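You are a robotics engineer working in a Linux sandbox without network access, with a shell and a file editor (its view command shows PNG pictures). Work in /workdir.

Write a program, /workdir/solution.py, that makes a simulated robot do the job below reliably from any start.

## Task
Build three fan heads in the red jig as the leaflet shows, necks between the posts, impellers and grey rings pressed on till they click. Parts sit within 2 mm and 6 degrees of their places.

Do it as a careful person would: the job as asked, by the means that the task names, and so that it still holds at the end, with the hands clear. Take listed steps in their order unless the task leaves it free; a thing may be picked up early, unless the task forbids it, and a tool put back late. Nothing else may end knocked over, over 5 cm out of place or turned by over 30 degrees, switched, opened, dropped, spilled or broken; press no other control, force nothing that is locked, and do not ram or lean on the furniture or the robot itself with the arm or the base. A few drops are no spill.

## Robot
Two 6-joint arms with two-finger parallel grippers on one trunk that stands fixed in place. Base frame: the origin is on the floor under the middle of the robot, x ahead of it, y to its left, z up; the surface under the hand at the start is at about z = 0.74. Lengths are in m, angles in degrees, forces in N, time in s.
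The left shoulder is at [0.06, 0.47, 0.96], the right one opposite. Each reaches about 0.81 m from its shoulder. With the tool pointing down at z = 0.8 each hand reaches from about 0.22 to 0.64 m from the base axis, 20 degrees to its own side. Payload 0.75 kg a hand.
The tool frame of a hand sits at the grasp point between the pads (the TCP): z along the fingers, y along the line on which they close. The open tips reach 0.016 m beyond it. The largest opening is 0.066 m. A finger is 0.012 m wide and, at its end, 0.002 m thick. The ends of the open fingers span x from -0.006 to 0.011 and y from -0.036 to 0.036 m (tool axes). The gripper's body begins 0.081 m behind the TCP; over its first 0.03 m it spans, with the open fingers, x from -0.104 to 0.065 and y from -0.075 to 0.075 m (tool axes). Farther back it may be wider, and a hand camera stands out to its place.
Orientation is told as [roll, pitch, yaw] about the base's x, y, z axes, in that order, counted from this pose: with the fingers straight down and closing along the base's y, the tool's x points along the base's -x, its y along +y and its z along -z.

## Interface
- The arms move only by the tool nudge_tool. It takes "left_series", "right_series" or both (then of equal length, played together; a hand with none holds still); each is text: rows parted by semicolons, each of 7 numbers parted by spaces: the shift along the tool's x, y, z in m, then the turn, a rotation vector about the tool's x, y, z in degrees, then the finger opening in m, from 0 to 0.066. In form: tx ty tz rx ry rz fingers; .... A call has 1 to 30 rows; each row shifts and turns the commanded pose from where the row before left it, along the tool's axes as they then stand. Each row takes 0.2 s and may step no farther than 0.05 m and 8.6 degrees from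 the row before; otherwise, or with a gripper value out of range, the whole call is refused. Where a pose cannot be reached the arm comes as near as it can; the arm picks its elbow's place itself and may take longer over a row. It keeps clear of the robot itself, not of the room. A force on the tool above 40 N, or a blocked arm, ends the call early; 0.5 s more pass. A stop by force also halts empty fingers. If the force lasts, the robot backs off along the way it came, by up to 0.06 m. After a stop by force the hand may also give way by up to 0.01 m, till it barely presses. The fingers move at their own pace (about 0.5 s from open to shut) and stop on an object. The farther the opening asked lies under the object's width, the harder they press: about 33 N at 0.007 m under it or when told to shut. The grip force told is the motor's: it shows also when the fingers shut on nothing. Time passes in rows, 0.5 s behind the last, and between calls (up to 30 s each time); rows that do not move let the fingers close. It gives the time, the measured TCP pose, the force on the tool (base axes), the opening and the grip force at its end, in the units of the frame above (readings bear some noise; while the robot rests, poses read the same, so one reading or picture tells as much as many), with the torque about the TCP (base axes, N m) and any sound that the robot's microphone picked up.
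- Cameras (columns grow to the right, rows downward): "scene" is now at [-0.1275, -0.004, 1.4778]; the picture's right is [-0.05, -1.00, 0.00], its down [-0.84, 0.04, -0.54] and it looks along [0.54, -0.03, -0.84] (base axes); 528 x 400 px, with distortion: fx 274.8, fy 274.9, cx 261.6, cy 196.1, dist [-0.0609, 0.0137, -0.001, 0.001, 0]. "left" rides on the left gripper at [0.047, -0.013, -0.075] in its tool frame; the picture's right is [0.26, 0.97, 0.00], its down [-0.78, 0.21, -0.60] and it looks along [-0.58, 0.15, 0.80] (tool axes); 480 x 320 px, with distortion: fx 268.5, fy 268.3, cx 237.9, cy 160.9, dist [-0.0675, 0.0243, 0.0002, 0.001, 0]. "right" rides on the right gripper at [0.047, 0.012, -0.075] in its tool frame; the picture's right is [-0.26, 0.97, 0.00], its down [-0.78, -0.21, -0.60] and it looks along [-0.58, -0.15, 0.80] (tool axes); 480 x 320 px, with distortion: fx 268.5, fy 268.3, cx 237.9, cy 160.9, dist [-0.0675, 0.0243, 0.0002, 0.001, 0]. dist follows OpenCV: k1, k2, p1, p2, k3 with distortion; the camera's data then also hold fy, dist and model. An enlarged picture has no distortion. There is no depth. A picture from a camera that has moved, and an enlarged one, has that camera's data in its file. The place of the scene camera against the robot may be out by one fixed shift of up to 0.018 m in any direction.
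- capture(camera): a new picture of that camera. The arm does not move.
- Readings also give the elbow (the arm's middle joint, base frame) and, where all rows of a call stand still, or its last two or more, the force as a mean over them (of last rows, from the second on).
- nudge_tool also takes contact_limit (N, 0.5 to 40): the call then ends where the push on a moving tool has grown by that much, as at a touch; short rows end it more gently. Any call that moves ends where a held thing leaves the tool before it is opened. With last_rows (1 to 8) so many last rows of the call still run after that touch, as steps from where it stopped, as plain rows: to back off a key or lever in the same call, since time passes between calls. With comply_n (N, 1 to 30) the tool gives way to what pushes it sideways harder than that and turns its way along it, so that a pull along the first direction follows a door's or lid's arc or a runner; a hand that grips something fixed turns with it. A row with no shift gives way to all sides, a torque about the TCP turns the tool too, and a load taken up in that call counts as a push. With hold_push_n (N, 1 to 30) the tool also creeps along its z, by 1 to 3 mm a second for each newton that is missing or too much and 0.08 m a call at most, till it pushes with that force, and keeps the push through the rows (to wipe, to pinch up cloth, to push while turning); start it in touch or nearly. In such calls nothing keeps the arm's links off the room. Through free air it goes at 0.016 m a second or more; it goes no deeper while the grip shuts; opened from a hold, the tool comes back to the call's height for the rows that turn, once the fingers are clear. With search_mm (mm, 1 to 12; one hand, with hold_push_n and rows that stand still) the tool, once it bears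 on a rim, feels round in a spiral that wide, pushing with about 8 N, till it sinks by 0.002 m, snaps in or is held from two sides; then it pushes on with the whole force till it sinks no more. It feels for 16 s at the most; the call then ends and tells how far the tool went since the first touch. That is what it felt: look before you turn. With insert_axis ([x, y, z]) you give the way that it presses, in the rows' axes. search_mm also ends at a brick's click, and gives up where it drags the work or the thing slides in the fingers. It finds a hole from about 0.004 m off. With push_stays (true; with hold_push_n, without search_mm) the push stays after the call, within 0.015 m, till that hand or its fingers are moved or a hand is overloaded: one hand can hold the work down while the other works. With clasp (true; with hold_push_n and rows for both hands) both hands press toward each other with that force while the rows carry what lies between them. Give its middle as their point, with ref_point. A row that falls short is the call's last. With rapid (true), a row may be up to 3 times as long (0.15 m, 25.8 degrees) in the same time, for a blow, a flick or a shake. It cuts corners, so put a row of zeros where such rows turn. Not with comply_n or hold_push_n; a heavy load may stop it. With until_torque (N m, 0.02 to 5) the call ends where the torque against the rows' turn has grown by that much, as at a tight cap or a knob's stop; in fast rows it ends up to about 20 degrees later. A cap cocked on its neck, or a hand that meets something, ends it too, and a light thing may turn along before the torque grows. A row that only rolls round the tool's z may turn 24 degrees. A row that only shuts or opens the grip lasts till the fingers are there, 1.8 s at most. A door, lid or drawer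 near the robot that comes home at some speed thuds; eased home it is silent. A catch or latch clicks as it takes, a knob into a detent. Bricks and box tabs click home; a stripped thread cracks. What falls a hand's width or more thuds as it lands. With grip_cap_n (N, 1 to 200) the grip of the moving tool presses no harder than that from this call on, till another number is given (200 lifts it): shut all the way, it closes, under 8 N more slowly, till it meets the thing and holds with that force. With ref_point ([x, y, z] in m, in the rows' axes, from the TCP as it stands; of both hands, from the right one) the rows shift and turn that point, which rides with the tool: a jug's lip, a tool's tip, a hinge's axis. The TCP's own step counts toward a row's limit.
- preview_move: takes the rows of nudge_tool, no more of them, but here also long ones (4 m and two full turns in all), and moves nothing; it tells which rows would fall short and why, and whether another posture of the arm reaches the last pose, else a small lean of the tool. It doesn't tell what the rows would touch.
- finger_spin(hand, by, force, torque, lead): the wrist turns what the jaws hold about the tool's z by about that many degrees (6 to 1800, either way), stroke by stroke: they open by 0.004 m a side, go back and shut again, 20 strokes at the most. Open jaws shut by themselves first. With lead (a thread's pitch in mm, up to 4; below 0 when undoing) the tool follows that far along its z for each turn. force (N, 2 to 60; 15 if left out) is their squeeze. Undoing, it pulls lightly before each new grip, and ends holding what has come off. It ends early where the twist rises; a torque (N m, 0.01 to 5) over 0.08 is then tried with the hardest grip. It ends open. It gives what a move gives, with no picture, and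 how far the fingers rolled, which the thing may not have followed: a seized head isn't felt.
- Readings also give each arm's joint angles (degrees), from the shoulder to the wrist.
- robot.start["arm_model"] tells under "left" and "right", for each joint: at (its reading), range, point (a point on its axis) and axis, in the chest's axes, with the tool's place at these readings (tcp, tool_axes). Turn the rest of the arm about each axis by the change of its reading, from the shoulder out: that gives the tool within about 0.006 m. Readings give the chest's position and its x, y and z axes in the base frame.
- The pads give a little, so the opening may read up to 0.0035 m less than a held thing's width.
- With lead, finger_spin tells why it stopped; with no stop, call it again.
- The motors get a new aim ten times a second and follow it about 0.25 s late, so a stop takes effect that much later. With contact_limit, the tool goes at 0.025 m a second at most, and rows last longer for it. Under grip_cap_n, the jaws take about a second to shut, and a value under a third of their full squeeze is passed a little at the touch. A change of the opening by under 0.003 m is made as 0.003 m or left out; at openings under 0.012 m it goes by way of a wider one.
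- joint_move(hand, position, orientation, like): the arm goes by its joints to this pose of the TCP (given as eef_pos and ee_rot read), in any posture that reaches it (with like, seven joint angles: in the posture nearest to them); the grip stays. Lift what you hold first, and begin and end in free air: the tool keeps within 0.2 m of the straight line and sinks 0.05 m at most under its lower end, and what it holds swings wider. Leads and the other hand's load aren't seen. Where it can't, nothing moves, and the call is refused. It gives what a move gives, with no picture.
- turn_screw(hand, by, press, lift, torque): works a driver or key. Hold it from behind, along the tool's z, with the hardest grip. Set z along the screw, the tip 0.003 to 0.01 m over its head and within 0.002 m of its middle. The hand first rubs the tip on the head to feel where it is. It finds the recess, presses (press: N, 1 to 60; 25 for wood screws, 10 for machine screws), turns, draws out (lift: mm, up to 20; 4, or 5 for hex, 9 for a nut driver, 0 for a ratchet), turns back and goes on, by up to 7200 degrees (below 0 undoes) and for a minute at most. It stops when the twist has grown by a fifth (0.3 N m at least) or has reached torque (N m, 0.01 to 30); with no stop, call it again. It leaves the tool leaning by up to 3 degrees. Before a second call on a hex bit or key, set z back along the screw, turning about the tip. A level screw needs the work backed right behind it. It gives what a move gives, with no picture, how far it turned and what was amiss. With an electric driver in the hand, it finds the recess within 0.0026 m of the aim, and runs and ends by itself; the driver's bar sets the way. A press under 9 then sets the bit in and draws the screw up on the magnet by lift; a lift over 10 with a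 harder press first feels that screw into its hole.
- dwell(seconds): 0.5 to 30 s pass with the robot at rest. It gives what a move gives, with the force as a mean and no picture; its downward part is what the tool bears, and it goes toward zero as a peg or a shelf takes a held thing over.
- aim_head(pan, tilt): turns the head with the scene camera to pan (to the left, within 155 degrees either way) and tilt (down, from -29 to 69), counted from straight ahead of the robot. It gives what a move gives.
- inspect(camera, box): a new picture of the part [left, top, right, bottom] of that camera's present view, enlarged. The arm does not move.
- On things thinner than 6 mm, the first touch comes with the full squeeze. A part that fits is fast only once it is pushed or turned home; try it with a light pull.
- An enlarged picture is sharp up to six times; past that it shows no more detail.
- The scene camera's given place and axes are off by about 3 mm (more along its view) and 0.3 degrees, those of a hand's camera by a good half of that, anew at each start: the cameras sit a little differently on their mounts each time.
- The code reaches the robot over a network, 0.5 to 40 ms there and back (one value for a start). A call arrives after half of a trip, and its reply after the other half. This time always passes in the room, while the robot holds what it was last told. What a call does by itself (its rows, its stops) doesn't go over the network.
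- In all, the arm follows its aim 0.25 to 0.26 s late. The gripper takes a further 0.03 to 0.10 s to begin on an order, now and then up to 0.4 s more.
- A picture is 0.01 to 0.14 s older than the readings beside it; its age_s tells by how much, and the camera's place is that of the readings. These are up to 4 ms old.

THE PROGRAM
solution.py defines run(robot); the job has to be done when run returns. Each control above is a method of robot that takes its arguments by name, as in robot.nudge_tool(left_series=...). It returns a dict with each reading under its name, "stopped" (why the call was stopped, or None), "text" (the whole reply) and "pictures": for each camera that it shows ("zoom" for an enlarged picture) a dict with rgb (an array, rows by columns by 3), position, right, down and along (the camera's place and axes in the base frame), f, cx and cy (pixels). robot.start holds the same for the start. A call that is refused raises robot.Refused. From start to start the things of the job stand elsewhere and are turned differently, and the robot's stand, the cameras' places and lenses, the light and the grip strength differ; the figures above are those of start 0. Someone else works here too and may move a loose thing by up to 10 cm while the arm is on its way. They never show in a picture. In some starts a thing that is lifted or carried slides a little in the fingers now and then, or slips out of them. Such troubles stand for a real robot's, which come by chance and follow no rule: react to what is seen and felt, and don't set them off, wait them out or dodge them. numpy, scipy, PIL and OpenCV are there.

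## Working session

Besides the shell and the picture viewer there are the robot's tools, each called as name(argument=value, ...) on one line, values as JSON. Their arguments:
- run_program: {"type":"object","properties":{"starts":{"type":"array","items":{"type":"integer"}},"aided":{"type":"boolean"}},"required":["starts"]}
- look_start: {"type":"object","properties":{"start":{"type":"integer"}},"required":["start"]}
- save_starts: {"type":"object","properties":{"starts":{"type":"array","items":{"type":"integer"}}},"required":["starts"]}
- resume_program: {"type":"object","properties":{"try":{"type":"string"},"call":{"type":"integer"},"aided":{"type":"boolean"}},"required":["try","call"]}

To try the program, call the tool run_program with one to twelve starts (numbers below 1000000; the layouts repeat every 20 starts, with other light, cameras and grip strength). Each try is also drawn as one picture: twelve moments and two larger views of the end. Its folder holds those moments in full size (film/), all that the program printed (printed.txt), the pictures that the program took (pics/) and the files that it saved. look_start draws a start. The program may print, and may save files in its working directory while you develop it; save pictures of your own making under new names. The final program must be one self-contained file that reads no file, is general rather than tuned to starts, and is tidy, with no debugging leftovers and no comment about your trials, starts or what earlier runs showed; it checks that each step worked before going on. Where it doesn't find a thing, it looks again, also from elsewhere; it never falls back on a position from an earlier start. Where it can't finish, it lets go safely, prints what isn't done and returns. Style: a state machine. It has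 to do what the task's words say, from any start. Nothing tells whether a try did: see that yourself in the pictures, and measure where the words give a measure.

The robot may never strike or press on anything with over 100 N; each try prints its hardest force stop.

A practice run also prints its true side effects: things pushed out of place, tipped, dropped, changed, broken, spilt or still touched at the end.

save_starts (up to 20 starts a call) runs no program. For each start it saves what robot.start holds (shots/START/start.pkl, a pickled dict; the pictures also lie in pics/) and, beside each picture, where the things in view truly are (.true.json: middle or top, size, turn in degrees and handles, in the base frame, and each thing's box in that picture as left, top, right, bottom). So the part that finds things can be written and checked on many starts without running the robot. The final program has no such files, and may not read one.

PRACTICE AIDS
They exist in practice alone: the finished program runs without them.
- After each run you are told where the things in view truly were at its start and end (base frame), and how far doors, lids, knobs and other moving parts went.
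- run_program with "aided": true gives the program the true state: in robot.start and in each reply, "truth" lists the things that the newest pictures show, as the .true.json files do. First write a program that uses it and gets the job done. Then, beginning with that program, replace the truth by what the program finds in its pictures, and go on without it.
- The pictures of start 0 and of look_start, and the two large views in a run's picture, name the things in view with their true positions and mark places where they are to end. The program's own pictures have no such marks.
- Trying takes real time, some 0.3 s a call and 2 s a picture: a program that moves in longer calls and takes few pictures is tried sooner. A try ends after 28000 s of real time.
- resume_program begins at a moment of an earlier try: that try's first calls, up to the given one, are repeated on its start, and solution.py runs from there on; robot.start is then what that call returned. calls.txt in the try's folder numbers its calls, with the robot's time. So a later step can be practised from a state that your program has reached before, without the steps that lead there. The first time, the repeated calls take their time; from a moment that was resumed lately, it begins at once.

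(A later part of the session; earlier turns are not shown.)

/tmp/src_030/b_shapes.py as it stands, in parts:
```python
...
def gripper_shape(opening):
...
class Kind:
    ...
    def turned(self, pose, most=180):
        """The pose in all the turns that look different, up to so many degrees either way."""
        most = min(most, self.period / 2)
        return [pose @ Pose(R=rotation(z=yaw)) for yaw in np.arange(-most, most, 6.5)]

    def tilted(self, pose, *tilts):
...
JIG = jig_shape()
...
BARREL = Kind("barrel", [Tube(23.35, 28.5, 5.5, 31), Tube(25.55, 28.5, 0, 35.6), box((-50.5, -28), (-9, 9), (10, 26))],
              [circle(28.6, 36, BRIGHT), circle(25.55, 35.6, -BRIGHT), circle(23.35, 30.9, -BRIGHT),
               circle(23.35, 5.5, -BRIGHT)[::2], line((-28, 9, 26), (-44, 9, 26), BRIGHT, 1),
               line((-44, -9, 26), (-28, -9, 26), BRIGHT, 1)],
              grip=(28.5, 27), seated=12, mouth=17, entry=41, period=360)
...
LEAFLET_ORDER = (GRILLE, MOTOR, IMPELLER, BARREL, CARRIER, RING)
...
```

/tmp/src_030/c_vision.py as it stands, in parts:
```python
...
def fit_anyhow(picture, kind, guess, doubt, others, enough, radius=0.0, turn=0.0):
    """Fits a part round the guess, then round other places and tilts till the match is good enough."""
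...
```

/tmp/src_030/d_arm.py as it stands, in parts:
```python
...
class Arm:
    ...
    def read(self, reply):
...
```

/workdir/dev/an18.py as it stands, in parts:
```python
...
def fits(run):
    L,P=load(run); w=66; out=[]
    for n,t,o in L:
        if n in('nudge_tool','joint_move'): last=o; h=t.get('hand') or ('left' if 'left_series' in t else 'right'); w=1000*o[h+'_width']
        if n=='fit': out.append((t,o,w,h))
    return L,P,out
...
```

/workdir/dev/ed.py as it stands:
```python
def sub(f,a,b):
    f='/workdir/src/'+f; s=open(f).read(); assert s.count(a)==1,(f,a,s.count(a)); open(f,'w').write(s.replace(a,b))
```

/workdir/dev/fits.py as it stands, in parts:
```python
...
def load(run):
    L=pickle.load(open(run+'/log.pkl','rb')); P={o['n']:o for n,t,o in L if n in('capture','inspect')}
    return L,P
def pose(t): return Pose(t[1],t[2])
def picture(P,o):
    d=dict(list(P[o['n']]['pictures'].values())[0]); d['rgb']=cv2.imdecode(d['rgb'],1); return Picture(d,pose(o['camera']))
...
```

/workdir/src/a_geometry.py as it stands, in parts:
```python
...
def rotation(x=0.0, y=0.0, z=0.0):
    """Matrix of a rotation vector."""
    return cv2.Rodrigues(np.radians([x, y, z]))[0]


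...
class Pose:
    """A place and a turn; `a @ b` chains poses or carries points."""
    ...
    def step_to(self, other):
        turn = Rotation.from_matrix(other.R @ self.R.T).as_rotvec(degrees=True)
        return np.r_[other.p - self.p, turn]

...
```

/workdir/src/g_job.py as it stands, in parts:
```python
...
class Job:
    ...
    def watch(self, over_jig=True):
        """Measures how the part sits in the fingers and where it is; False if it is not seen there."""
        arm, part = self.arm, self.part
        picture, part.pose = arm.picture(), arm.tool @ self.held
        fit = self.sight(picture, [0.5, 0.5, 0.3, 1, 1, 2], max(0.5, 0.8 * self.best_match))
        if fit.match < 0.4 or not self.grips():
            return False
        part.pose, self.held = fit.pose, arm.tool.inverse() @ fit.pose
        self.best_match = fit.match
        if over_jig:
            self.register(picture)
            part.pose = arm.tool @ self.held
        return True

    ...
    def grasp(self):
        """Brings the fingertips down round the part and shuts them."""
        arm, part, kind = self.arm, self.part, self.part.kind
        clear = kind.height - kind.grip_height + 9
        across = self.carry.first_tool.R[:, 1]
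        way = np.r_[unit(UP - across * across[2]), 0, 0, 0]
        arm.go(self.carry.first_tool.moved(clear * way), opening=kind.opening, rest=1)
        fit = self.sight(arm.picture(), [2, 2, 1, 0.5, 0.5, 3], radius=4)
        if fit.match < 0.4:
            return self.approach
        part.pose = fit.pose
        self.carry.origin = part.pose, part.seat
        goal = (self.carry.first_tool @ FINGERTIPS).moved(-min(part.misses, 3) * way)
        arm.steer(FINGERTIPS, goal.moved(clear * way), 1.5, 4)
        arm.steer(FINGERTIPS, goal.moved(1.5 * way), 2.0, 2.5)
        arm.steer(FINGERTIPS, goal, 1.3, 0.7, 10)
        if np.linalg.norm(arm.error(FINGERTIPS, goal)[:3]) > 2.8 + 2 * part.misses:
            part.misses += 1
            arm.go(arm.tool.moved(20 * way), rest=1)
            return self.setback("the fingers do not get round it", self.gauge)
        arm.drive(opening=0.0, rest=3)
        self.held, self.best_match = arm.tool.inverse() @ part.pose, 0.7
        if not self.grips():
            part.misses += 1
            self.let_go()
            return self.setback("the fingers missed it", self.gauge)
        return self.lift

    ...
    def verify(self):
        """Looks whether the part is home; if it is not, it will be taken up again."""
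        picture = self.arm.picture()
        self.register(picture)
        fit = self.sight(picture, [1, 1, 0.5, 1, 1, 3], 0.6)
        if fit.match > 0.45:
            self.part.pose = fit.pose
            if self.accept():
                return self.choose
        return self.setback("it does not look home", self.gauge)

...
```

View /tmp/a.png

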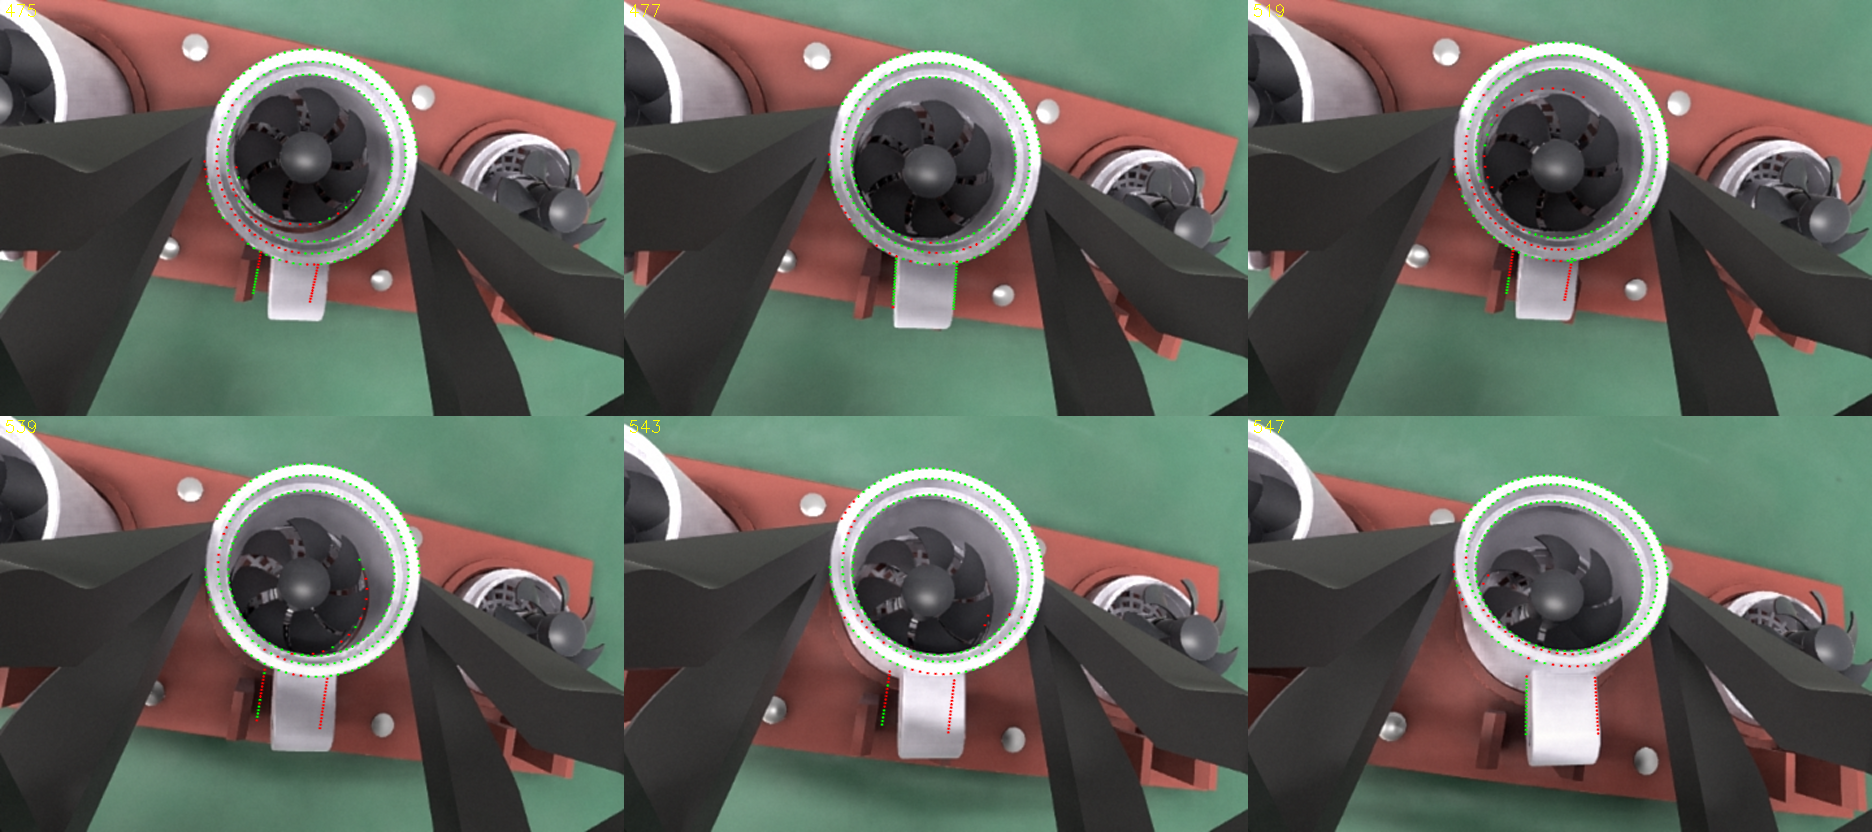

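```bash
cd /workdir && python3 - <<'EOF'
exec(open('/workdir/dev/ed.py').read())
sub('b_shapes.py','''        most = min(most, self.period / 2)
        return [pose @ Pose(R=rotation(z=yaw)) for yaw in np.arange(-most, most, 6.5)]
''','''        most, step = min(most, self.period / 2), 6.5 if self.period < 360 else 2.5
        return [pose @ Pose(R=rotation(z=yaw)) for yaw in np.arange(-most, most, step)]
''')
sub('g_job.py','[0.5, 0.5, 0.3, 1, 1, 2], max(0.5, 0.8 * self.best_match))','[0.5, 0.5, 0.3, 1, 1, 2], max(0.5, 0.8 * self.best_match), 1, 15)')
sub('g_job.py','[2, 2, 1, 0.5, 0.5, 3], radius=4)','[2, 2, 1, 0.5, 0.5, 3], radius=4, turn=15)')
sub('g_job.py','[1, 1, 0.5, 1, 1, 3], 0.6)','[1, 1, 0.5, 1, 1, 3], 0.6, 1, 15)')
EOF
cat > dev/an38.py <<'EOF'
"""neck agreement in all barrel sights, old and new"""
exec(open('/workdir/dev/fits.py').read().split("if __name__")[0])
np.set_printoptions(linewidth=200, suppress=True, precision=1)
K={k.name:k for k in LEAFLET_ORDER}
ST={(8,8,1,.5,.5,10):('ap',0,16,180),(2,2,1,.5,.5,3):('gr',0,4,15),(.5,.5,.3,1,1,2):('wa',.6,1,15),(1,1,.5,1,1,3):('ve',.6,1,15)}
def neck(e,a): m=e[:,0]<-28.7; return a[m].mean() if m.any() else -1
S={}
for run in sys.argv[1:]:
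    L,P=load(run); R={o['n']:o for n,t,o in L if n=='nudge_tool'}; F={}
    for n,t,o in L:
        if n=='fit' and t=='barrel' and o['count']: F.setdefault(o['n'],[]).append(o)
    for n,fs in F.items():
        o=fs[0]; st=ST.get(tuple(o['doubt']))
        if not st: continue
        pic=picture(P,o); name=list(P[n]['pictures'])[0]; w=1000*R[max(k for k in R if k<n)][name+'_width']
        others=[(JIG if a=='jig' else gripper_shape(w) if a=='fingers' else K[a].shape,pose(b)) for a,b in o['others']]
        g=pose(o['guess']); b=max(fs,key=lambda o:o['match'])
        f=fit_anyhow(pic,BARREL,g,o['doubt'],others,*st[1:]); d=pose(b['pose']).step_to(f.pose)
        old,new=neck(b['edges'],b['agrees']),neck(f.edges,f.agrees); S.setdefault(st[0],[]).append((old,new))
        if new<.6 or np.abs(d).max()>1.2: print(run[5:],n,st[0],'%.2f neck %.2f -> %.2f neck %.2f'%(b['match'],old,f.match,new),d,flush=True)
for k,v in S.items(): print(k,len(v),'neck lost',(np.array(v)<.6).sum(0))
EOF
(OMP_NUM_THREADS=1 python3 dev/an38.py runs/030* > /tmp/o1 & OMP_NUM_THREADS=1 python3 dev/an38.py runs/027* runs/029* > /tmp/o2; wait); cat /tmp/o1 /tmp/o2 | cut -c1-130
```

```text
030_start64 417 gr 0.74 neck 0.48 -> 0.74 neck 0.48 [0. 0. 0. 0. 0. 0.]
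030_start64 423 wa 0.78 neck 0.57 -> 0.78 neck 0.57 [-0. -0. -0. -0.  0. -0.]
030_start64 441 ve 0.82 neck 0.55 -> 0.82 neck 0.52 [-0. -0.  0.  0.  0. -0.]
030_start64 445 ap 0.78 neck 0.50 -> 0.78 neck 0.50 [0. 0. 0. 0. 0. 0.]
030_start64 447 gr 0.77 neck 0.52 -> 0.77 neck 0.52 [0. 0. 0. 0. 0. 0.]
030_start64 476 ap 0.80 neck 0.53 -> 0.80 neck 0.53 [0. 0. 0. 0. 0. 0.]
030_start64 478 gr 0.81 neck 0.50 -> 0.81 neck 0.50 [0. 0. 0. 0. 0. 0.]
030_start64 486 wa 0.79 neck 0.50 -> 0.79 neck 0.50 [ 0. -0. -0. -0. -0.  0.]
030_start64 488 wa 0.74 neck 0.54 -> 0.64 neck 0.54 [ 0.1 -0.   0.2 -0.4 -0.1  2. ]
030_start65 414 gr 0.72 neck 0.52 -> 0.72 neck 0.52 [0. 0. 0. 0. 0. 0.]
030_start65 450 gr 0.74 neck 0.58 -> 0.74 neck 0.58 [0. 0. 0. 0. 0. 0.]
030_start65 463 wa 0.65 neck 0.10 -> 0.72 neck 0.69 [ 0.2 -0.1  0.  -0.2 -0.4  3.6]
030_start65 469 wa 0.68 neck 0.27 -> 0.74 neck 0.90 [ 0.1 -0.  -0.1 -0.  -0.2  5.1]
030_start65 471 wa 0.68 neck 0.33 -> 0.75 neck 0.90 [ 0.1 -0.1 -0.  -0.1 -0.3  4.4]
030_start65 473 wa 0.70 neck 0.38 -> 0.74 neck 0.90 [ 0.1 -0.1 -0.  -0.1 -0.2  4. ]
030_start65 475 wa 0.75 neck 0.31 -> 0.84 neck 0.97 [-0.1  0.   0.   0.1  0.1  6.3]
030_start65 493 ap 0.77 neck 0.53 -> 0.77 neck 0.53 [0. 0. 0. 0. 0. 0.]
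030_start65 505 wa 0.70 neck 0.10 -> 0.77 neck 0.97 [-0.8  0.6  0.   1.2  1.7  4.7]
030_start65 507 wa 0.65 neck 0.03 -> 0.72 neck 0.90 [ 0.1 -0.  -0.  -0.  -0.2  4.3]
030_start65 513 wa 0.66 neck 0.07 -> 0.76 neck 0.97 [ 0.   0.  -0.   0.1 -0.   3.4]
030_start65 515 wa 0.69 neck 0.37 -> 0.75 neck 0.97 [ 0.1 -0.1 -0.   0.  -0.2  4.3]
030_start65 517 wa 0.72 neck 0.07 -> 0.81 neck 0.97 [ 0.   0.  -0.   0.1 -0.2  4.3]
030_start65 519 wa 0.72 neck 0.26 -> 0.80 neck 1.00 [-0.2  0.   0.   0.1  0.4  4. ]
030_start65 521 wa 0.64 neck 0.16 -> 0.76 neck 0.90 [-0.3 -0.1  0.1 -0.1  0.5  4.6]
030_start65 523 wa 0.65 neck 0.12 -> 0.83 neck 0.97 [-0.4 -0.1  0.1  0.1  0.6  4.8]
030_start65 525 wa 0.61 neck 0.12 -> 0.74 neck 0.56 [-0.4 -0.1  0.1  0.2  0.6  5.2]
030_start65 527 wa 0.75 neck 0.16 -> 0.87 neck 0.97 [-0.3 -0.1  0.1  0.3  0.5  4.4]
030_start65 534 wa 0.84 neck 0.16 -> 0.92 neck 1.00 [-0.  -0.   0.   0.1  0.   5.1]
030_start65 539 wa 0.85 neck 0.19 -> 0.93 neck 1.00 [-0.3 -0.   0.1  0.1  0.5  5.2]
030_start65 541 wa 0.82 neck 0.12 -> 0.92 neck 0.88 [-0.2 -0.   0.1  0.3  0.4  5.3]
030_start65 543 wa 0.81 neck 0.19 -> 0.91 neck 0.97 [-0.3 -0.   0.2  0.3  0.5  5.7]
030_start65 545 wa 0.73 neck 0.06 -> 0.94 neck 0.94 [-1.4  0.1  1.1  0.7  2.1  7.4]
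030_start65 547 wa 0.83 neck 0.47 -> 0.62 neck 0.50 [ 1.7 -0.1 -1.3  0.2 -2.7  1.5]
030_start65 549 wa 0.80 neck 0.47 -> 0.80 neck 0.47 [-0.  0.  0.  0. -0. -0.]
030_start65 551 wa 0.80 neck 0.50 -> 0.80 neck 0.47 [-0.  0. -0.  0.  0.  0.]
030_start65 610 ve 0.88 neck 0.52 -> 0.88 neck 0.52 [-0.  0. -0.  0.  0. -0.]
030_start65 613 ap 0.81 neck 0.48 -> 0.81 neck 0.52 [-0.  -0.   0.  -0.   0.1  1.4]
030_start65 615 gr 0.77 neck 0.50 -> 0.77 neck 0.50 [0. 0. 0. 0. 0. 0.]
030_start65 622 wa 0.79 neck 0.50 -> 0.79 neck 0.50 [ 0. -0.  0. -0. -0.  0.]
030_start65 624 wa 0.78 neck 0.50 -> 0.78 neck 0.50 [-0. -0. -0. -0.  0.  0.]
030_start66 388 gr 0.76 neck 0.54 -> 0.76 neck 0.54 [0. 0. 0. 0. 0. 0.]
030_start66 399 wa 0.77 neck 0.56 -> 0.79 neck 0.52 [-0.   0.   0.   0.   0.   0.4]
030_start66 401 wa 0.70 neck 0.52 -> 0.70 neck 0.52 [ 0.  -0.   0.  -0.  -0.1 -0.1]
030_start66 404 wa 0.72 neck 0.48 -> 0.72 neck 0.52 [ 0. -0.  0. -0. -0. -0.]
030_start66 406 wa 0.74 neck 0.52 -> 0.74 neck 0.52 [-0.  0.  0.  0.  0.  0.]
030_start66 408 wa 0.78 neck 0.52 -> 0.77 neck 0.52 [ 0. -0.  0. -0. -0. -0.]
030_start66 418 ve 0.79 neck 0.59 -> 0.79 neck 0.59 [ 0. -0.  0. -0. -0.  0.]
030_start66 422 ap 0.68 neck 0.50 -> 0.68 neck 0.50 [-0.   0.   0.  -0.   0.  -1.1]
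030_start66 442 gr 0.73 neck 0.52 -> 0.73 neck 0.52 [0. 0. 0. 0. 0. 0.]
030_start66 449 wa 0.79 neck 0.56 -> 0.79 neck 0.54 [ 0.  0.  0.  0. -0. -0.]
030_start66 467 ve 0.87 neck 0.57 -> 0.87 neck 0.57 [-0. -0.  0. -0.  0. -0.]
030_start66 471 ap 0.71 neck 0.50 -> 0.71 neck 0.50 [0. 0. 0. 0. 0. 0.]
030_start66 473 gr 0.75 neck 0.46 -> 0.75 neck 0.46 [0. 0. 0. 0. 0. 0.]
030_start66 478 wa 0.78 neck 0.46 -> 0.80 neck 0.54 [-0.7  0.6 -0.2  1.2  1.5 -1.5]
030_start66 480 wa 0.79 neck 0.50 -> 0.78 neck 0.46 [ 0.  0.  0.  0. -0.  0.]
030_start67 500 ap 0.70 neck 0.53 -> 0.70 neck 0.53 [0. 0. 0. 0. 0. 0.]
030_start67 502 gr 0.76 neck 0.52 -> 0.76 neck 0.52 [0. 0. 0. 0. 0. 0.]
030_start67 508 wa 0.80 neck 0.50 -> 0.80 neck 0.50 [-0.  0.  0.  0.  0. -0.]
030_start67 510 wa 0.77 neck 0.57 -> 0.77 neck 0.57 [ 0.1  0.  -0.   0.  -0.1 -0. ]
030_start67 514 wa 0.78 neck 0.57 -> 0.78 neck 0.57 [-0.  0. -0.  0.  0.  0.]
030_start67 518 wa 0.85 neck 0.53 -> 0.85 neck 0.53 [-0.  0.  0.  0.  0.  0.]
030_start67 520 wa 0.89 neck 0.50 -> 0.89 neck 0.50 [-0.  0.  0.  0.  0. -0.]
030_start67 526 ve 0.86 neck 0.52 -> 0.86 neck 0.52 [-0. -0.  0. -0.  0.  0.]
030_start68 436 gr 0.76 neck 0.50 -> 0.76 neck 0.50 [0. 0. 0. 0. 0. 0.]
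030_start68 463 ap 0.80 neck 0.53 -> 0.80 neck 0.53 [0. 0. 0. 0. 0. 0.]
030_start68 465 gr 0.78 neck 0.54 -> 0.78 neck 0.54 [0. 0. 0. 0. 0. 0.]
030_start68 470 wa 0.79 neck 0.54 -> 0.79 neck 0.54 [ 0.  0.  0.  0. -0.  0.]
030_start68 472 wa 0.81 neck 0.54 -> 0.81 neck 0.54 [ 0.  0. -0.  0. -0.  0.]
030_start68 526 ap 0.74 neck 0.52 -> 0.74 neck 0.52 [0. 0. 0. 0. 0. 0.]
030_start68 528 gr 0.77 neck 0.50 -> 0.77 neck 0.50 [0. 0. 0. 0. 0. 0.]
030_start68 535 wa 0.82 neck 0.54 -> 0.82 neck 0.54 [ 0. -0.  0. -0. -0.  0.]
030_start68 537 wa 0.77 neck 0.50 -> 0.77 neck 0.50 [ 0.  0.  0.  0. -0.  0.]
030_start68 546 ap 0.67 neck 0.75 -> 0.65 neck 0.53 [-0.  -0.   0.  -0.   0.  -0.1]
030_start68 554 wa 0.76 neck 0.45 -> 0.76 neck 0.45 [ 0.1  0.  -0.   0.1 -0.2 -0.1]
030_start68 556 wa 0.70 neck 0.58 -> 0.70 neck 0.58 [ 0.  0.  0.  0. -0. -0.]
030_start68 559 wa 0.75 neck 0.58 -> 0.74 neck 0.45 [-0.  -0.   0.  -0.   0.  -0.1]
030_start68 561 wa 0.74 neck 0.19 -> 0.77 neck 0.53 [ 0.2  0.1 -0.   0.2 -0.4 -4.3]
030_start68 563 wa 0.74 neck 0.47 -> 0.75 neck 0.62 [ 0.1 -0.1  0.  -0.2 -0.3 -4.8]
030_start68 565 wa 0.77 neck 0.00 -> 0.84 neck 0.70 [-0.  -0.1 -0.  -0.2  0.  -4.7]
030_start68 567 wa 0.77 neck 0.07 -> 0.84 neck 0.80 [ 0.1  0.  -0.   0.1 -0.2 -5.4]
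030_start68 569 wa 0.76 neck 0.07 -> 0.83 neck 0.76 [ 0.1  0.  -0.  -0.  -0.2 -5.8]
030_start68 571 wa 0.75 neck 0.03 -> 0.82 neck 0.80 [ 0.2 -0.  -0.  -0.1 -0.3 -5.8]
030_start68 574 wa 0.79 neck 0.42 -> 0.83 neck 0.83 [ 0.1 -0.1 -0.  -0.2 -0.3 -6.5]
030_start68 576 wa 0.68 neck 0.39 -> 0.76 neck 0.97 [-0.1  0.1  0.   0.   0.4 -8.1]
030_start68 578 wa 0.59 neck 0.32 -> 0.67 neck 0.90 [-0.3  0.2  0.1  0.1  0.8 -7.7]
030_start68 580 wa 0.60 neck 0.28 -> 0.71 neck 0.94 [-0.5  0.2  0.1 -0.   1.  -7.9]
030_start68 582 wa 0.60 neck 0.16 -> 0.73 neck 0.94 [-0.3  0.1  0.1 -0.3  0.7 -8.2]
030_start68 584 wa 0.70 neck 0.16 -> 0.81 neck 1.00 [-0.1  0.1  0.  -0.8  0.2 -8.1]
030_start68 586 wa 0.72 neck 0.03 -> 0.77 neck 0.66 [-0.1  0.1 -0.  -0.9 -0.9 -8.1]
030_start68 592 ap 0.63 neck 0.53 -> 0.63 neck 0.53 [ 0.  0. -0. -0.  0.  0.]
030_start68 596 gr 0.68 neck 0.48 -> 0.68 neck 0.48 [0. 0. 0. 0. 0. 0.]
030_start68 603 wa 0.74 neck 0.14 -> 0.82 neck 1.00 [ 0.   0.1 -0.   0.3 -0.1  1.7]
030_start68 605 wa 0.71 neck 0.24 -> 0.74 neck 0.48 [-0.  -0.   0.  -0.1  0.1  0.8]
030_start68 609 wa 0.72 neck 0.24 -> 0.72 neck 0.24 [ 0.  0. -0.  0. -0. -0.]
030_start68 611 wa 0.74 neck 0.38 -> 0.74 neck 0.38 [ 0. -0.  0. -0. -0. -0.]
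030_start69 450 gr 0.75 neck 0.52 -> 0.75 neck 0.52 [0. 0. 0. 0. 0. 0.]
030_start69 458 wa 0.76 neck 0.53 -> 0.76 neck 0.53 [ 0. -0.  0. -0.  0.  0.]
030_start69 468 wa 0.85 neck 0.48 -> 0.85 neck 0.48 [-0. -0. -0. -0.  0. -0.]
030_start69 470 wa 0.90 neck 0.55 -> 0.89 neck 0.48 [ 0. -0.  0. -0. -0.  0.]
030_start69 477 ve 0.81 neck 0.48 -> 0.81 neck 0.48 [-0.  0.  0.  0.  0.  0.]
030_start69 479 ap 0.79 neck 0.53 -> 0.79 neck 0.53 [0. 0. 0. 0. 0. 0.]
030_start69 481 gr 0.72 neck 0.50 -> 0.72 neck 0.50 [0. 0. 0. 0. 0. 0.]
030_start69 492 wa 0.75 neck 0.50 -> 0.75 neck 0.50 [-0.   0.   0.   0.1  0.1  0. ]
030_start69 494 wa 0.77 neck 0.50 -> 0.77 neck 0.50 [-0.  0.  0.  0.  0. -0.]
030_start69 526 ve 0.89 neck 0.52 -> 0.89 neck 0.48 [ 0.  -0.  -0.  -0.1 -0.1  1.6]
030_start69 530 ap 0.73 neck 0.52 -> 0.73 neck 0.52 [0. 0. 0. 0. 0. 0.]
030_start69 532 gr 0.75 neck 0.50 -> 0.75 neck 0.50 [0. 0. 0. 0. 0. 0.]
030_start69 542 wa 0.74 neck 0.50 -> 0.74 neck 0.53 [ 0.1  0.   0.   0.  -0.1 -0. ]
030_start69 544 wa 0.80 neck 0.50 -> 0.80 neck 0.50 [ 0.  0.  0.  0. -0.  0.]
ap 33 neck lost [13 13]
gr 30 neck lost [17 17]
wa 183 neck lost [73 40]
ve 18 neck lost [9 7]
027_start56 505 ap 0.80 neck 0.50 -> 0.80 neck 0.50 [0. 0. 0. 0. 0. 0.]
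027_start56 507 gr 0.80 neck 0.54 -> 0.80 neck 0.54 [0. 0. 0. 0. 0. 0.]
027_start56 514 wa 0.81 neck 0.57 -> 0.81 neck 0.57 [ 0. -0.  0. -0. -0.  0.]
027_start56 516 wa 0.80 neck 0.59 -> 0.80 neck 0.59 [-0.  0.  0.  0.  0.  0.]
027_start56 524 ap 0.72 neck 0.50 -> 0.72 neck 0.50 [ 0. -0.  0.  0. -0.  0.]
027_start56 526 gr 0.75 neck 0.50 -> 0.75 neck 0.50 [0. 0. 0. 0. 0. 0.]
027_start56 558 wa 0.68 neck 0.26 -> 0.72 neck 0.58 [-0.  -0.  -0.   0.   0.   0.2]
027_start56 576 wa 0.83 neck 0.50 -> 0.83 neck 0.50 [-0. -0. -0. -0.  0.  0.]
027_start56 578 wa 0.80 neck 0.47 -> 0.81 neck 0.50 [ 0.1 -0.  -0.  -0.3 -0.1 -1.8]
027_start56 580 wa 0.74 neck 0.41 -> 0.76 neck 0.56 [ 0.  -0.  -0.  -0.3 -0.  -2.1]
027_start56 582 wa 0.80 neck 0.41 -> 0.80 neck 0.50 [ 0.   0.  -0.  -0.3 -0.  -1.7]
027_start56 584 wa 0.83 neck 0.44 -> 0.83 neck 0.50 [-0.   0.  -0.  -0.3 -0.4 -1.4]
027_start56 592 gr 0.73 neck 0.53 -> 0.73 neck 0.53 [0. 0. 0. 0. 0. 0.]
027_start56 601 wa 0.79 neck 0.52 -> 0.79 neck 0.52 [0. 0. 0. 0. 0. 0.]
027_start56 615 wa 0.89 neck 0.52 -> 0.90 neck 0.52 [-0.  0.  0.  0.  0. -0.]
027_start56 621 ve 0.88 neck 0.48 -> 0.88 neck 0.48 [-0. -0. -0. -0.  0. -0.]
027_start56 625 ap 0.77 neck 0.50 -> 0.77 neck 0.50 [0. 0. 0. 0. 0. 0.]
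027_start56 627 gr 0.78 neck 0.50 -> 0.78 neck 0.50 [0. 0. 0. 0. 0. 0.]
027_start56 634 wa 0.80 neck 0.62 -> 0.78 neck 0.39 [-0.  -0.   0.  -0.   0.1  1.6]
027_start56 644 ap 0.73 neck 0.50 -> 0.72 neck 0.50 [ 0.  -0.   0.  -0.  -0.   1.4]
027_start56 646 gr 0.73 neck 0.52 -> 0.73 neck 0.52 [0. 0. 0. 0. 0. 0.]
027_start56 657 wa 0.76 neck 0.47 -> 0.76 neck 0.47 [ 0.1 -0.   0.  -0.  -0.2  0. ]
027_start58 430 gr 0.62 neck 0.52 -> 0.62 neck 0.52 [0. 0. 0. 0. 0. 0.]
027_start58 464 ap 0.52 neck 0.48 -> 0.52 neck 0.48 [0. 0. 0. 0. 0. 0.]
027_start58 466 gr 0.77 neck 0.52 -> 0.77 neck 0.52 [0. 0. 0. 0. 0. 0.]
027_start58 522 gr 0.67 neck 0.54 -> 0.67 neck 0.54 [0. 0. 0. 0. 0. 0.]
027_start58 530 wa 0.76 neck 0.56 -> 0.76 neck 0.52 [ 0.1 -0.1 -0.  -0.2 -0.3  0.1]
027_start58 532 wa 0.78 neck 0.56 -> 0.78 neck 0.56 [ 0. -0.  0. -0. -0.  0.]
027_start58 540 ap 0.76 neck 0.47 -> 0.76 neck 0.47 [0. 0. 0. 0. 0. 0.]
027_start58 542 gr 0.78 neck 0.45 -> 0.78 neck 0.45 [0. 0. 0. 0. 0. 0.]
027_start58 547 wa 0.77 neck 0.37 -> 0.80 neck 0.63 [ 0.2  0.1 -0.   0.3 -0.3  1.6]
027_start58 549 wa 0.77 neck 0.47 -> 0.80 neck 0.87 [ 0.2 -0.  -0.  -0.  -0.5  2.2]
027_start58 552 wa 0.74 neck 0.50 -> 0.80 neck 0.87 [ 0.3 -0.1  0.  -0.2 -0.6  2.1]
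027_start58 558 wa 0.75 neck 0.43 -> 0.78 neck 0.87 [ 0.2 -0.  -0.  -0.1 -0.5  2.1]
027_start58 560 wa 0.79 neck 0.47 -> 0.83 neck 0.97 [ 0.2 -0.1  0.  -0.3 -0.5  2. ]
027_start71 402 ap 0.76 neck 0.53 -> 0.76 neck 0.53 [0. 0. 0. 0. 0. 0.]
027_start71 404 gr 0.77 neck 0.53 -> 0.77 neck 0.53 [0. 0. 0. 0. 0. 0.]
027_start71 416 wa 0.76 neck 0.52 -> 0.78 neck 0.52 [-0.  -0.  -0.  -0.   0.1  1.9]
027_start71 423 wa 0.75 neck 0.48 -> 0.73 neck 0.52 [ 0.  -0.   0.  -0.1  0.   1.8]
027_start71 425 wa 0.75 neck 0.48 -> 0.76 neck 0.50 [ 0.  0.  0. -0. -0.  0.]
027_start71 427 wa 0.77 neck 0.50 -> 0.78 neck 0.50 [ 0.  0.  0.  0. -0.  0.]
027_start71 429 wa 0.86 neck 0.50 -> 0.86 neck 0.50 [ 0.  0. -0.  0. -0.  0.]
027_start71 431 wa 0.83 neck 0.46 -> 0.84 neck 0.54 [-0. -0. -0. -0.  0.  0.]
027_start71 444 ap 0.76 neck 0.50 -> 0.76 neck 0.50 [0. 0. 0. 0. 0. 0.]
027_start71 446 gr 0.73 neck 0.47 -> 0.73 neck 0.47 [0. 0. 0. 0. 0. 0.]
027_start71 456 wa 0.74 neck 0.55 -> 0.74 neck 0.55 [-0.  0.  0.  0.  0.  0.]
027_start71 460 wa 0.75 neck 0.55 -> 0.74 neck 0.55 [ 0. -0. -0. -0. -0.  0.]
027_start71 466 wa 0.86 neck 0.55 -> 0.86 neck 0.55 [ 0. -0.  0. -0. -0.  0.]
027_start71 479 ap 0.76 neck 0.50 -> 0.76 neck 0.50 [0. 0. 0. 0. 0. 0.]
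027_start71 481 gr 0.75 neck 0.50 -> 0.75 neck 0.50 [0. 0. 0. 0. 0. 0.]
027_start71 488 wa 0.81 neck 0.50 -> 0.81 neck 0.50 [ 0.  0.  0.  0. -0.  0.]
027_start71 490 wa 0.76 neck 0.50 -> 0.77 neck 0.50 [-0.  -0.1 -0.  -0.2  0.   1.7]
027_start71 499 ap 0.76 neck 0.42 -> 0.76 neck 0.42 [0. 0. 0. 0. 0. 0.]
027_start71 501 gr 0.79 neck 0.47 -> 0.79 neck 0.47 [0. 0. 0. 0. 0. 0.]
027_start71 506 wa 0.75 neck 0.48 -> 0.75 neck 0.48 [ 0.  0. -0. -0. -0. -0.]
027_start71 519 wa 0.85 neck 0.55 -> 0.85 neck 0.55 [-0. -0.  0. -0.  0.  0.]
027_start71 521 wa 0.89 neck 0.59 -> 0.88 neck 0.59 [-0. -0.  0. -0.  0.  0.]
027_start71 532 ve 0.85 neck 0.61 -> 0.85 neck 0.58 [ 0. -0.  0. -0. -0.  0.]
027_start74 664 wa 0.68 neck 0.48 -> 0.68 neck 0.48 [ 0.  -0.  -0.  -0.1 -0.1 -0. ]
027_start74 675 wa 0.87 neck 0.55 -> 0.87 neck 0.55 [ 0. -0.  0. -0. -0. -0.]
027_start74 685 ap 0.75 neck 0.50 -> 0.75 neck 0.50 [0. 0. 0. 0. 0. 0.]
027_start74 687 gr 0.81 neck 0.48 -> 0.81 neck 0.48 [0. 0. 0. 0. 0. 0.]
027_start74 697 wa 0.83 neck 0.83 -> 0.75 neck 0.86 [-1.1  1.  -0.7  2.2  2.3  0.2]
027_start74 705 ap 0.79 neck 0.50 -> 0.79 neck 0.50 [ 0.  0.  0.  0. -0. -0.]
027_start74 707 gr 0.83 neck 0.48 -> 0.83 neck 0.48 [0. 0. 0. 0. 0. 0.]
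027_start74 715 wa 0.81 neck 0.07 -> 0.87 neck 1.00 [ 0.  -0.  -0.  -0.1  0.   1.6]
027_start74 725 ap 0.72 neck 0.50 -> 0.72 neck 0.50 [-0.  0. -0.  0.  0. -0.]
027_start74 727 ap 0.80 neck 0.50 -> 0.80 neck 0.50 [0. 0. 0. 0. 0. 0.]
027_start74 729 gr 0.81 neck 0.48 -> 0.81 neck 0.48 [0. 0. 0. 0. 0. 0.]
027_start74 756 ve 0.93 neck 0.50 -> 0.93 neck 0.50 [-0.  0.  0.  0.  0.  0.]
027_start74 758 ap 0.76 neck 0.50 -> 0.76 neck 0.50 [ 0. -0. -0. -0. -0. -0.]
027_start74 760 gr 0.80 neck 0.50 -> 0.80 neck 0.50 [0. 0. 0. 0. 0. 0.]
027_start74 768 wa 0.79 neck 0.46 -> 0.79 neck 0.46 [-0.  0.  0.  0.  0.  0.]
027_start74 770 wa 0.78 neck 0.50 -> 0.78 neck 0.50 [ 0.  0.  0.  0. -0.  0.]
029_start59 500 ap 0.74 neck 0.53 -> 0.74 neck 0.53 [-0.  0.  0. -0. -0.  0.]
029_start59 502 gr 0.75 neck 0.48 -> 0.75 neck 0.48 [0. 0. 0. 0. 0. 0.]
029_start59 509 wa 0.79 neck 0.55 -> 0.79 neck 0.55 [ 0.  -0.  -0.  -0.  -0.1 -0. ]
029_start59 511 wa 0.77 neck 0.48 -> 0.77 neck 0.48 [ 0.  0.  0.  0. -0.  0.]
029_start59 520 gr 0.73 neck 0.55 -> 0.73 neck 0.55 [0. 0. 0. 0. 0. 0.]
029_start59 565 ap 0.74 neck 0.56 -> 0.74 neck 0.56 [ 0. -0. -0. -0.  0. -0.]
029_start59 567 gr 0.73 neck 0.52 -> 0.73 neck 0.52 [0. 0. 0. 0. 0. 0.]
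029_start59 582 wa 0.72 neck 0.55 -> 0.71 neck 0.52 [ 0.1  0.  -0.1  0.  -0.1  0. ]
029_start59 584 wa 0.80 neck 0.48 -> 0.80 neck 0.45 [-0. -0.  0. -0.  0.  0.]
029_start59 591 ap 0.70 neck 0.48 -> 0.69 neck 0.45 [-0.   0.   0.   0.   0.  -0.9]
029_start59 593 gr 0.75 neck 0.47 -> 0.75 neck 0.47 [0. 0. 0. 0. 0. 0.]
029_start59 602 wa 0.79 neck 0.69 -> 0.77 neck 0.48 [-0.   0.  -0.   0.1  0.  -0.3]
029_start60 413 wa 0.83 neck 0.97 -> 0.80 neck 0.79 [-0.7 -0.1 -0.1 -0.2  1.5 -0.2]
029_start60 434 ap 0.74 neck 0.53 -> 0.74 neck 0.53 [-0.   0.   0.   0.   0.   0.6]
029_start60 436 gr 0.73 neck 0.50 -> 0.73 neck 0.50 [0. 0. 0. 0. 0. 0.]
029_start60 442 wa 0.73 neck 0.06 -> 0.77 neck 0.48 [-0.4  1.1  0.1  2.4  0.8 -9.2]
029_start60 444 wa 0.75 neck 0.19 -> 0.77 neck 0.48 [ 0.1 -0.2 -0.  -0.5 -0.4 -9.6]
029_start60 451 ap 0.78 neck 0.52 -> 0.78 neck 0.52 [-0. -0.  0.  0. -0. -0.]
029_start60 453 ap 0.74 neck 0.50 -> 0.74 neck 0.50 [0. 0. 0. 0. 0. 0.]
029_start60 455 gr 0.75 neck 0.52 -> 0.75 neck 0.52 [0. 0. 0. 0. 0. 0.]
029_start60 485 ve 0.87 neck 0.48 -> 0.89 neck 0.55 [-0.   0.   0.  -0.   0.  -1.4]
029_start60 505 wa 0.81 neck 0.86 -> 0.79 neck 0.59 [-0.  -0.   0.  -0.   0.   0.2]
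029_start60 507 wa 0.79 neck 0.52 -> 0.79 neck 0.52 [ 0. -0.  0. -0. -0.  0.]
029_start60 515 ap 0.74 neck 0.50 -> 0.74 neck 0.50 [0. 0. 0. 0. 0. 0.]
029_start60 517 gr 0.76 neck 0.52 -> 0.76 neck 0.52 [0. 0. 0. 0. 0. 0.]
029_start60 524 wa 0.82 neck 0.86 -> 0.84 neck 0.83 [ 0.8  1.2 -0.3  2.5 -1.6  0.2]
029_start61 428 wa 0.82 neck 1.00 -> 0.81 neck 0.93 [-0.3 -0.7 -0.1 -1.3  0.6 -0.3]
029_start61 439 wa 0.81 neck 0.48 -> 0.81 neck 0.48 [ 0. -0. -0. -0. -0. -0.]
029_start61 454 ap 0.78 neck 0.53 -> 0.76 neck 0.50 [-0.  -0.  -0.  -0.   0.   1.7]
029_start61 456 gr 0.77 neck 0.54 -> 0.77 neck 0.54 [0. 0. 0. 0. 0. 0.]
029_start61 467 wa 0.79 neck 0.50 -> 0.79 neck 0.50 [ 0. -0.  0. -0. -0.  0.]
029_start61 469 wa 0.78 neck 0.50 -> 0.77 neck 0.50 [ 0.  0.  0.  0. -0. -0.]
029_start61 477 ap 0.12 neck 0.44 -> 0.14 neck 0.44 [-0.  -0.   0.   0.   0.   0.1]
029_start61 501 ap 0.69 neck 0.50 -> 0.69 neck 0.50 [0. 0. 0. 0. 0. 0.]
029_start61 503 gr 0.79 neck 0.52 -> 0.79 neck 0.52 [0. 0. 0. 0. 0. 0.]
029_start61 532 ve 0.90 neck 0.59 -> 0.90 neck 0.59 [-0. -0. -0.  0.  0. -0.]
029_start61 536 ap 0.76 neck 0.50 -> 0.76 neck 0.50 [0. 0. 0. 0. 0. 0.]
029_start61 538 gr 0.77 neck 0.50 -> 0.78 neck 0.54 [-0.   0.   0.   0.   0.  -1.6]
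029_start61 546 wa 0.79 neck 0.54 -> 0.79 neck 0.54 [ 0. -0.  0. -0. -0. -0.]
029_start61 548 wa 0.78 neck 0.50 -> 0.79 neck 0.50 [ 0.   0.   0.   0.  -0.1 -0. ]
029_start61 558 gr 0.77 neck 0.52 -> 0.77 neck 0.52 [0. 0. 0. 0. 0. 0.]
029_start61 584 ve 0.87 neck 0.59 -> 0.87 neck 0.59 [-0. -0. -0. -0.  0.  0.]
029_start62 422 ap 0.76 neck 0.57 -> 0.76 neck 0.57 [0. 0. 0. 0. 0. 0.]
029_start62 424 gr 0.74 neck 0.55 -> 0.74 neck 0.55 [0. 0. 0. 0. 0. 0.]
029_start62 455 ap 0.74 neck 0.53 -> 0.74 neck 0.53 [-0. -0. -0. -0.  0. -0.]
029_start62 457 gr 0.70 neck 0.52 -> 0.70 neck 0.52 [0. 0. 0. 0. 0. 0.]
029_start62 474 gr 0.75 neck 0.48 -> 0.75 neck 0.48 [0. 0. 0. 0. 0. 0.]
029_start63 452 gr 0.78 neck 0.52 -> 0.78 neck 0.52 [0. 0. 0. 0. 0. 0.]
029_start63 464 wa 0.77 neck 0.52 -> 0.77 neck 0.52 [-0.  0.  0.  0.  0.  0.]
029_start63 470 wa 0.76 neck 0.52 -> 0.76 neck 0.55 [ 0. -0.  0. -0. -0. -0.]
029_start63 493 ap 0.80 neck 0.50 -> 0.80 neck 0.50 [0. 0. 0. 0. 0. 0.]
029_start63 495 gr 0.79 neck 0.48 -> 0.79 neck 0.48 [0. 0. 0. 0. 0. 0.]
029_start63 506 wa 0.85 neck 1.00 -> 0.84 neck 1.00 [-1.  -0.4 -0.2 -0.9  2.1 -0.1]
029_start63 525 ve 0.88 neck 0.52 -> 0.88 neck 0.52 [-0.  -0.   0.  -0.   0.   0.1]
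029_start63 527 ap 0.81 neck 0.50 -> 0.81 neck 0.50 [0. 0. 0. 0. 0. 0.]
029_start63 529 gr 0.82 neck 0.50 -> 0.82 neck 0.50 [0. 0. 0. 0. 0. 0.]
029_start63 538 wa 0.79 neck 0.54 -> 0.79 neck 0.54 [ 0.  -0.   0.  -0.  -0.1 -0. ]
029_start63 540 wa 0.81 neck 0.54 -> 0.81 neck 0.54 [-0. -0. -0. -0.  0.  0.]
029_start63 550 gr 0.78 neck 0.52 -> 0.78 neck 0.52 [0. 0. 0. 0. 0. 0.]
ap 49 neck lost [31 30]
gr 44 neck lost [35 35]
wa 225 neck lost [57 50]
ve 27 neck lost [6 7]
```

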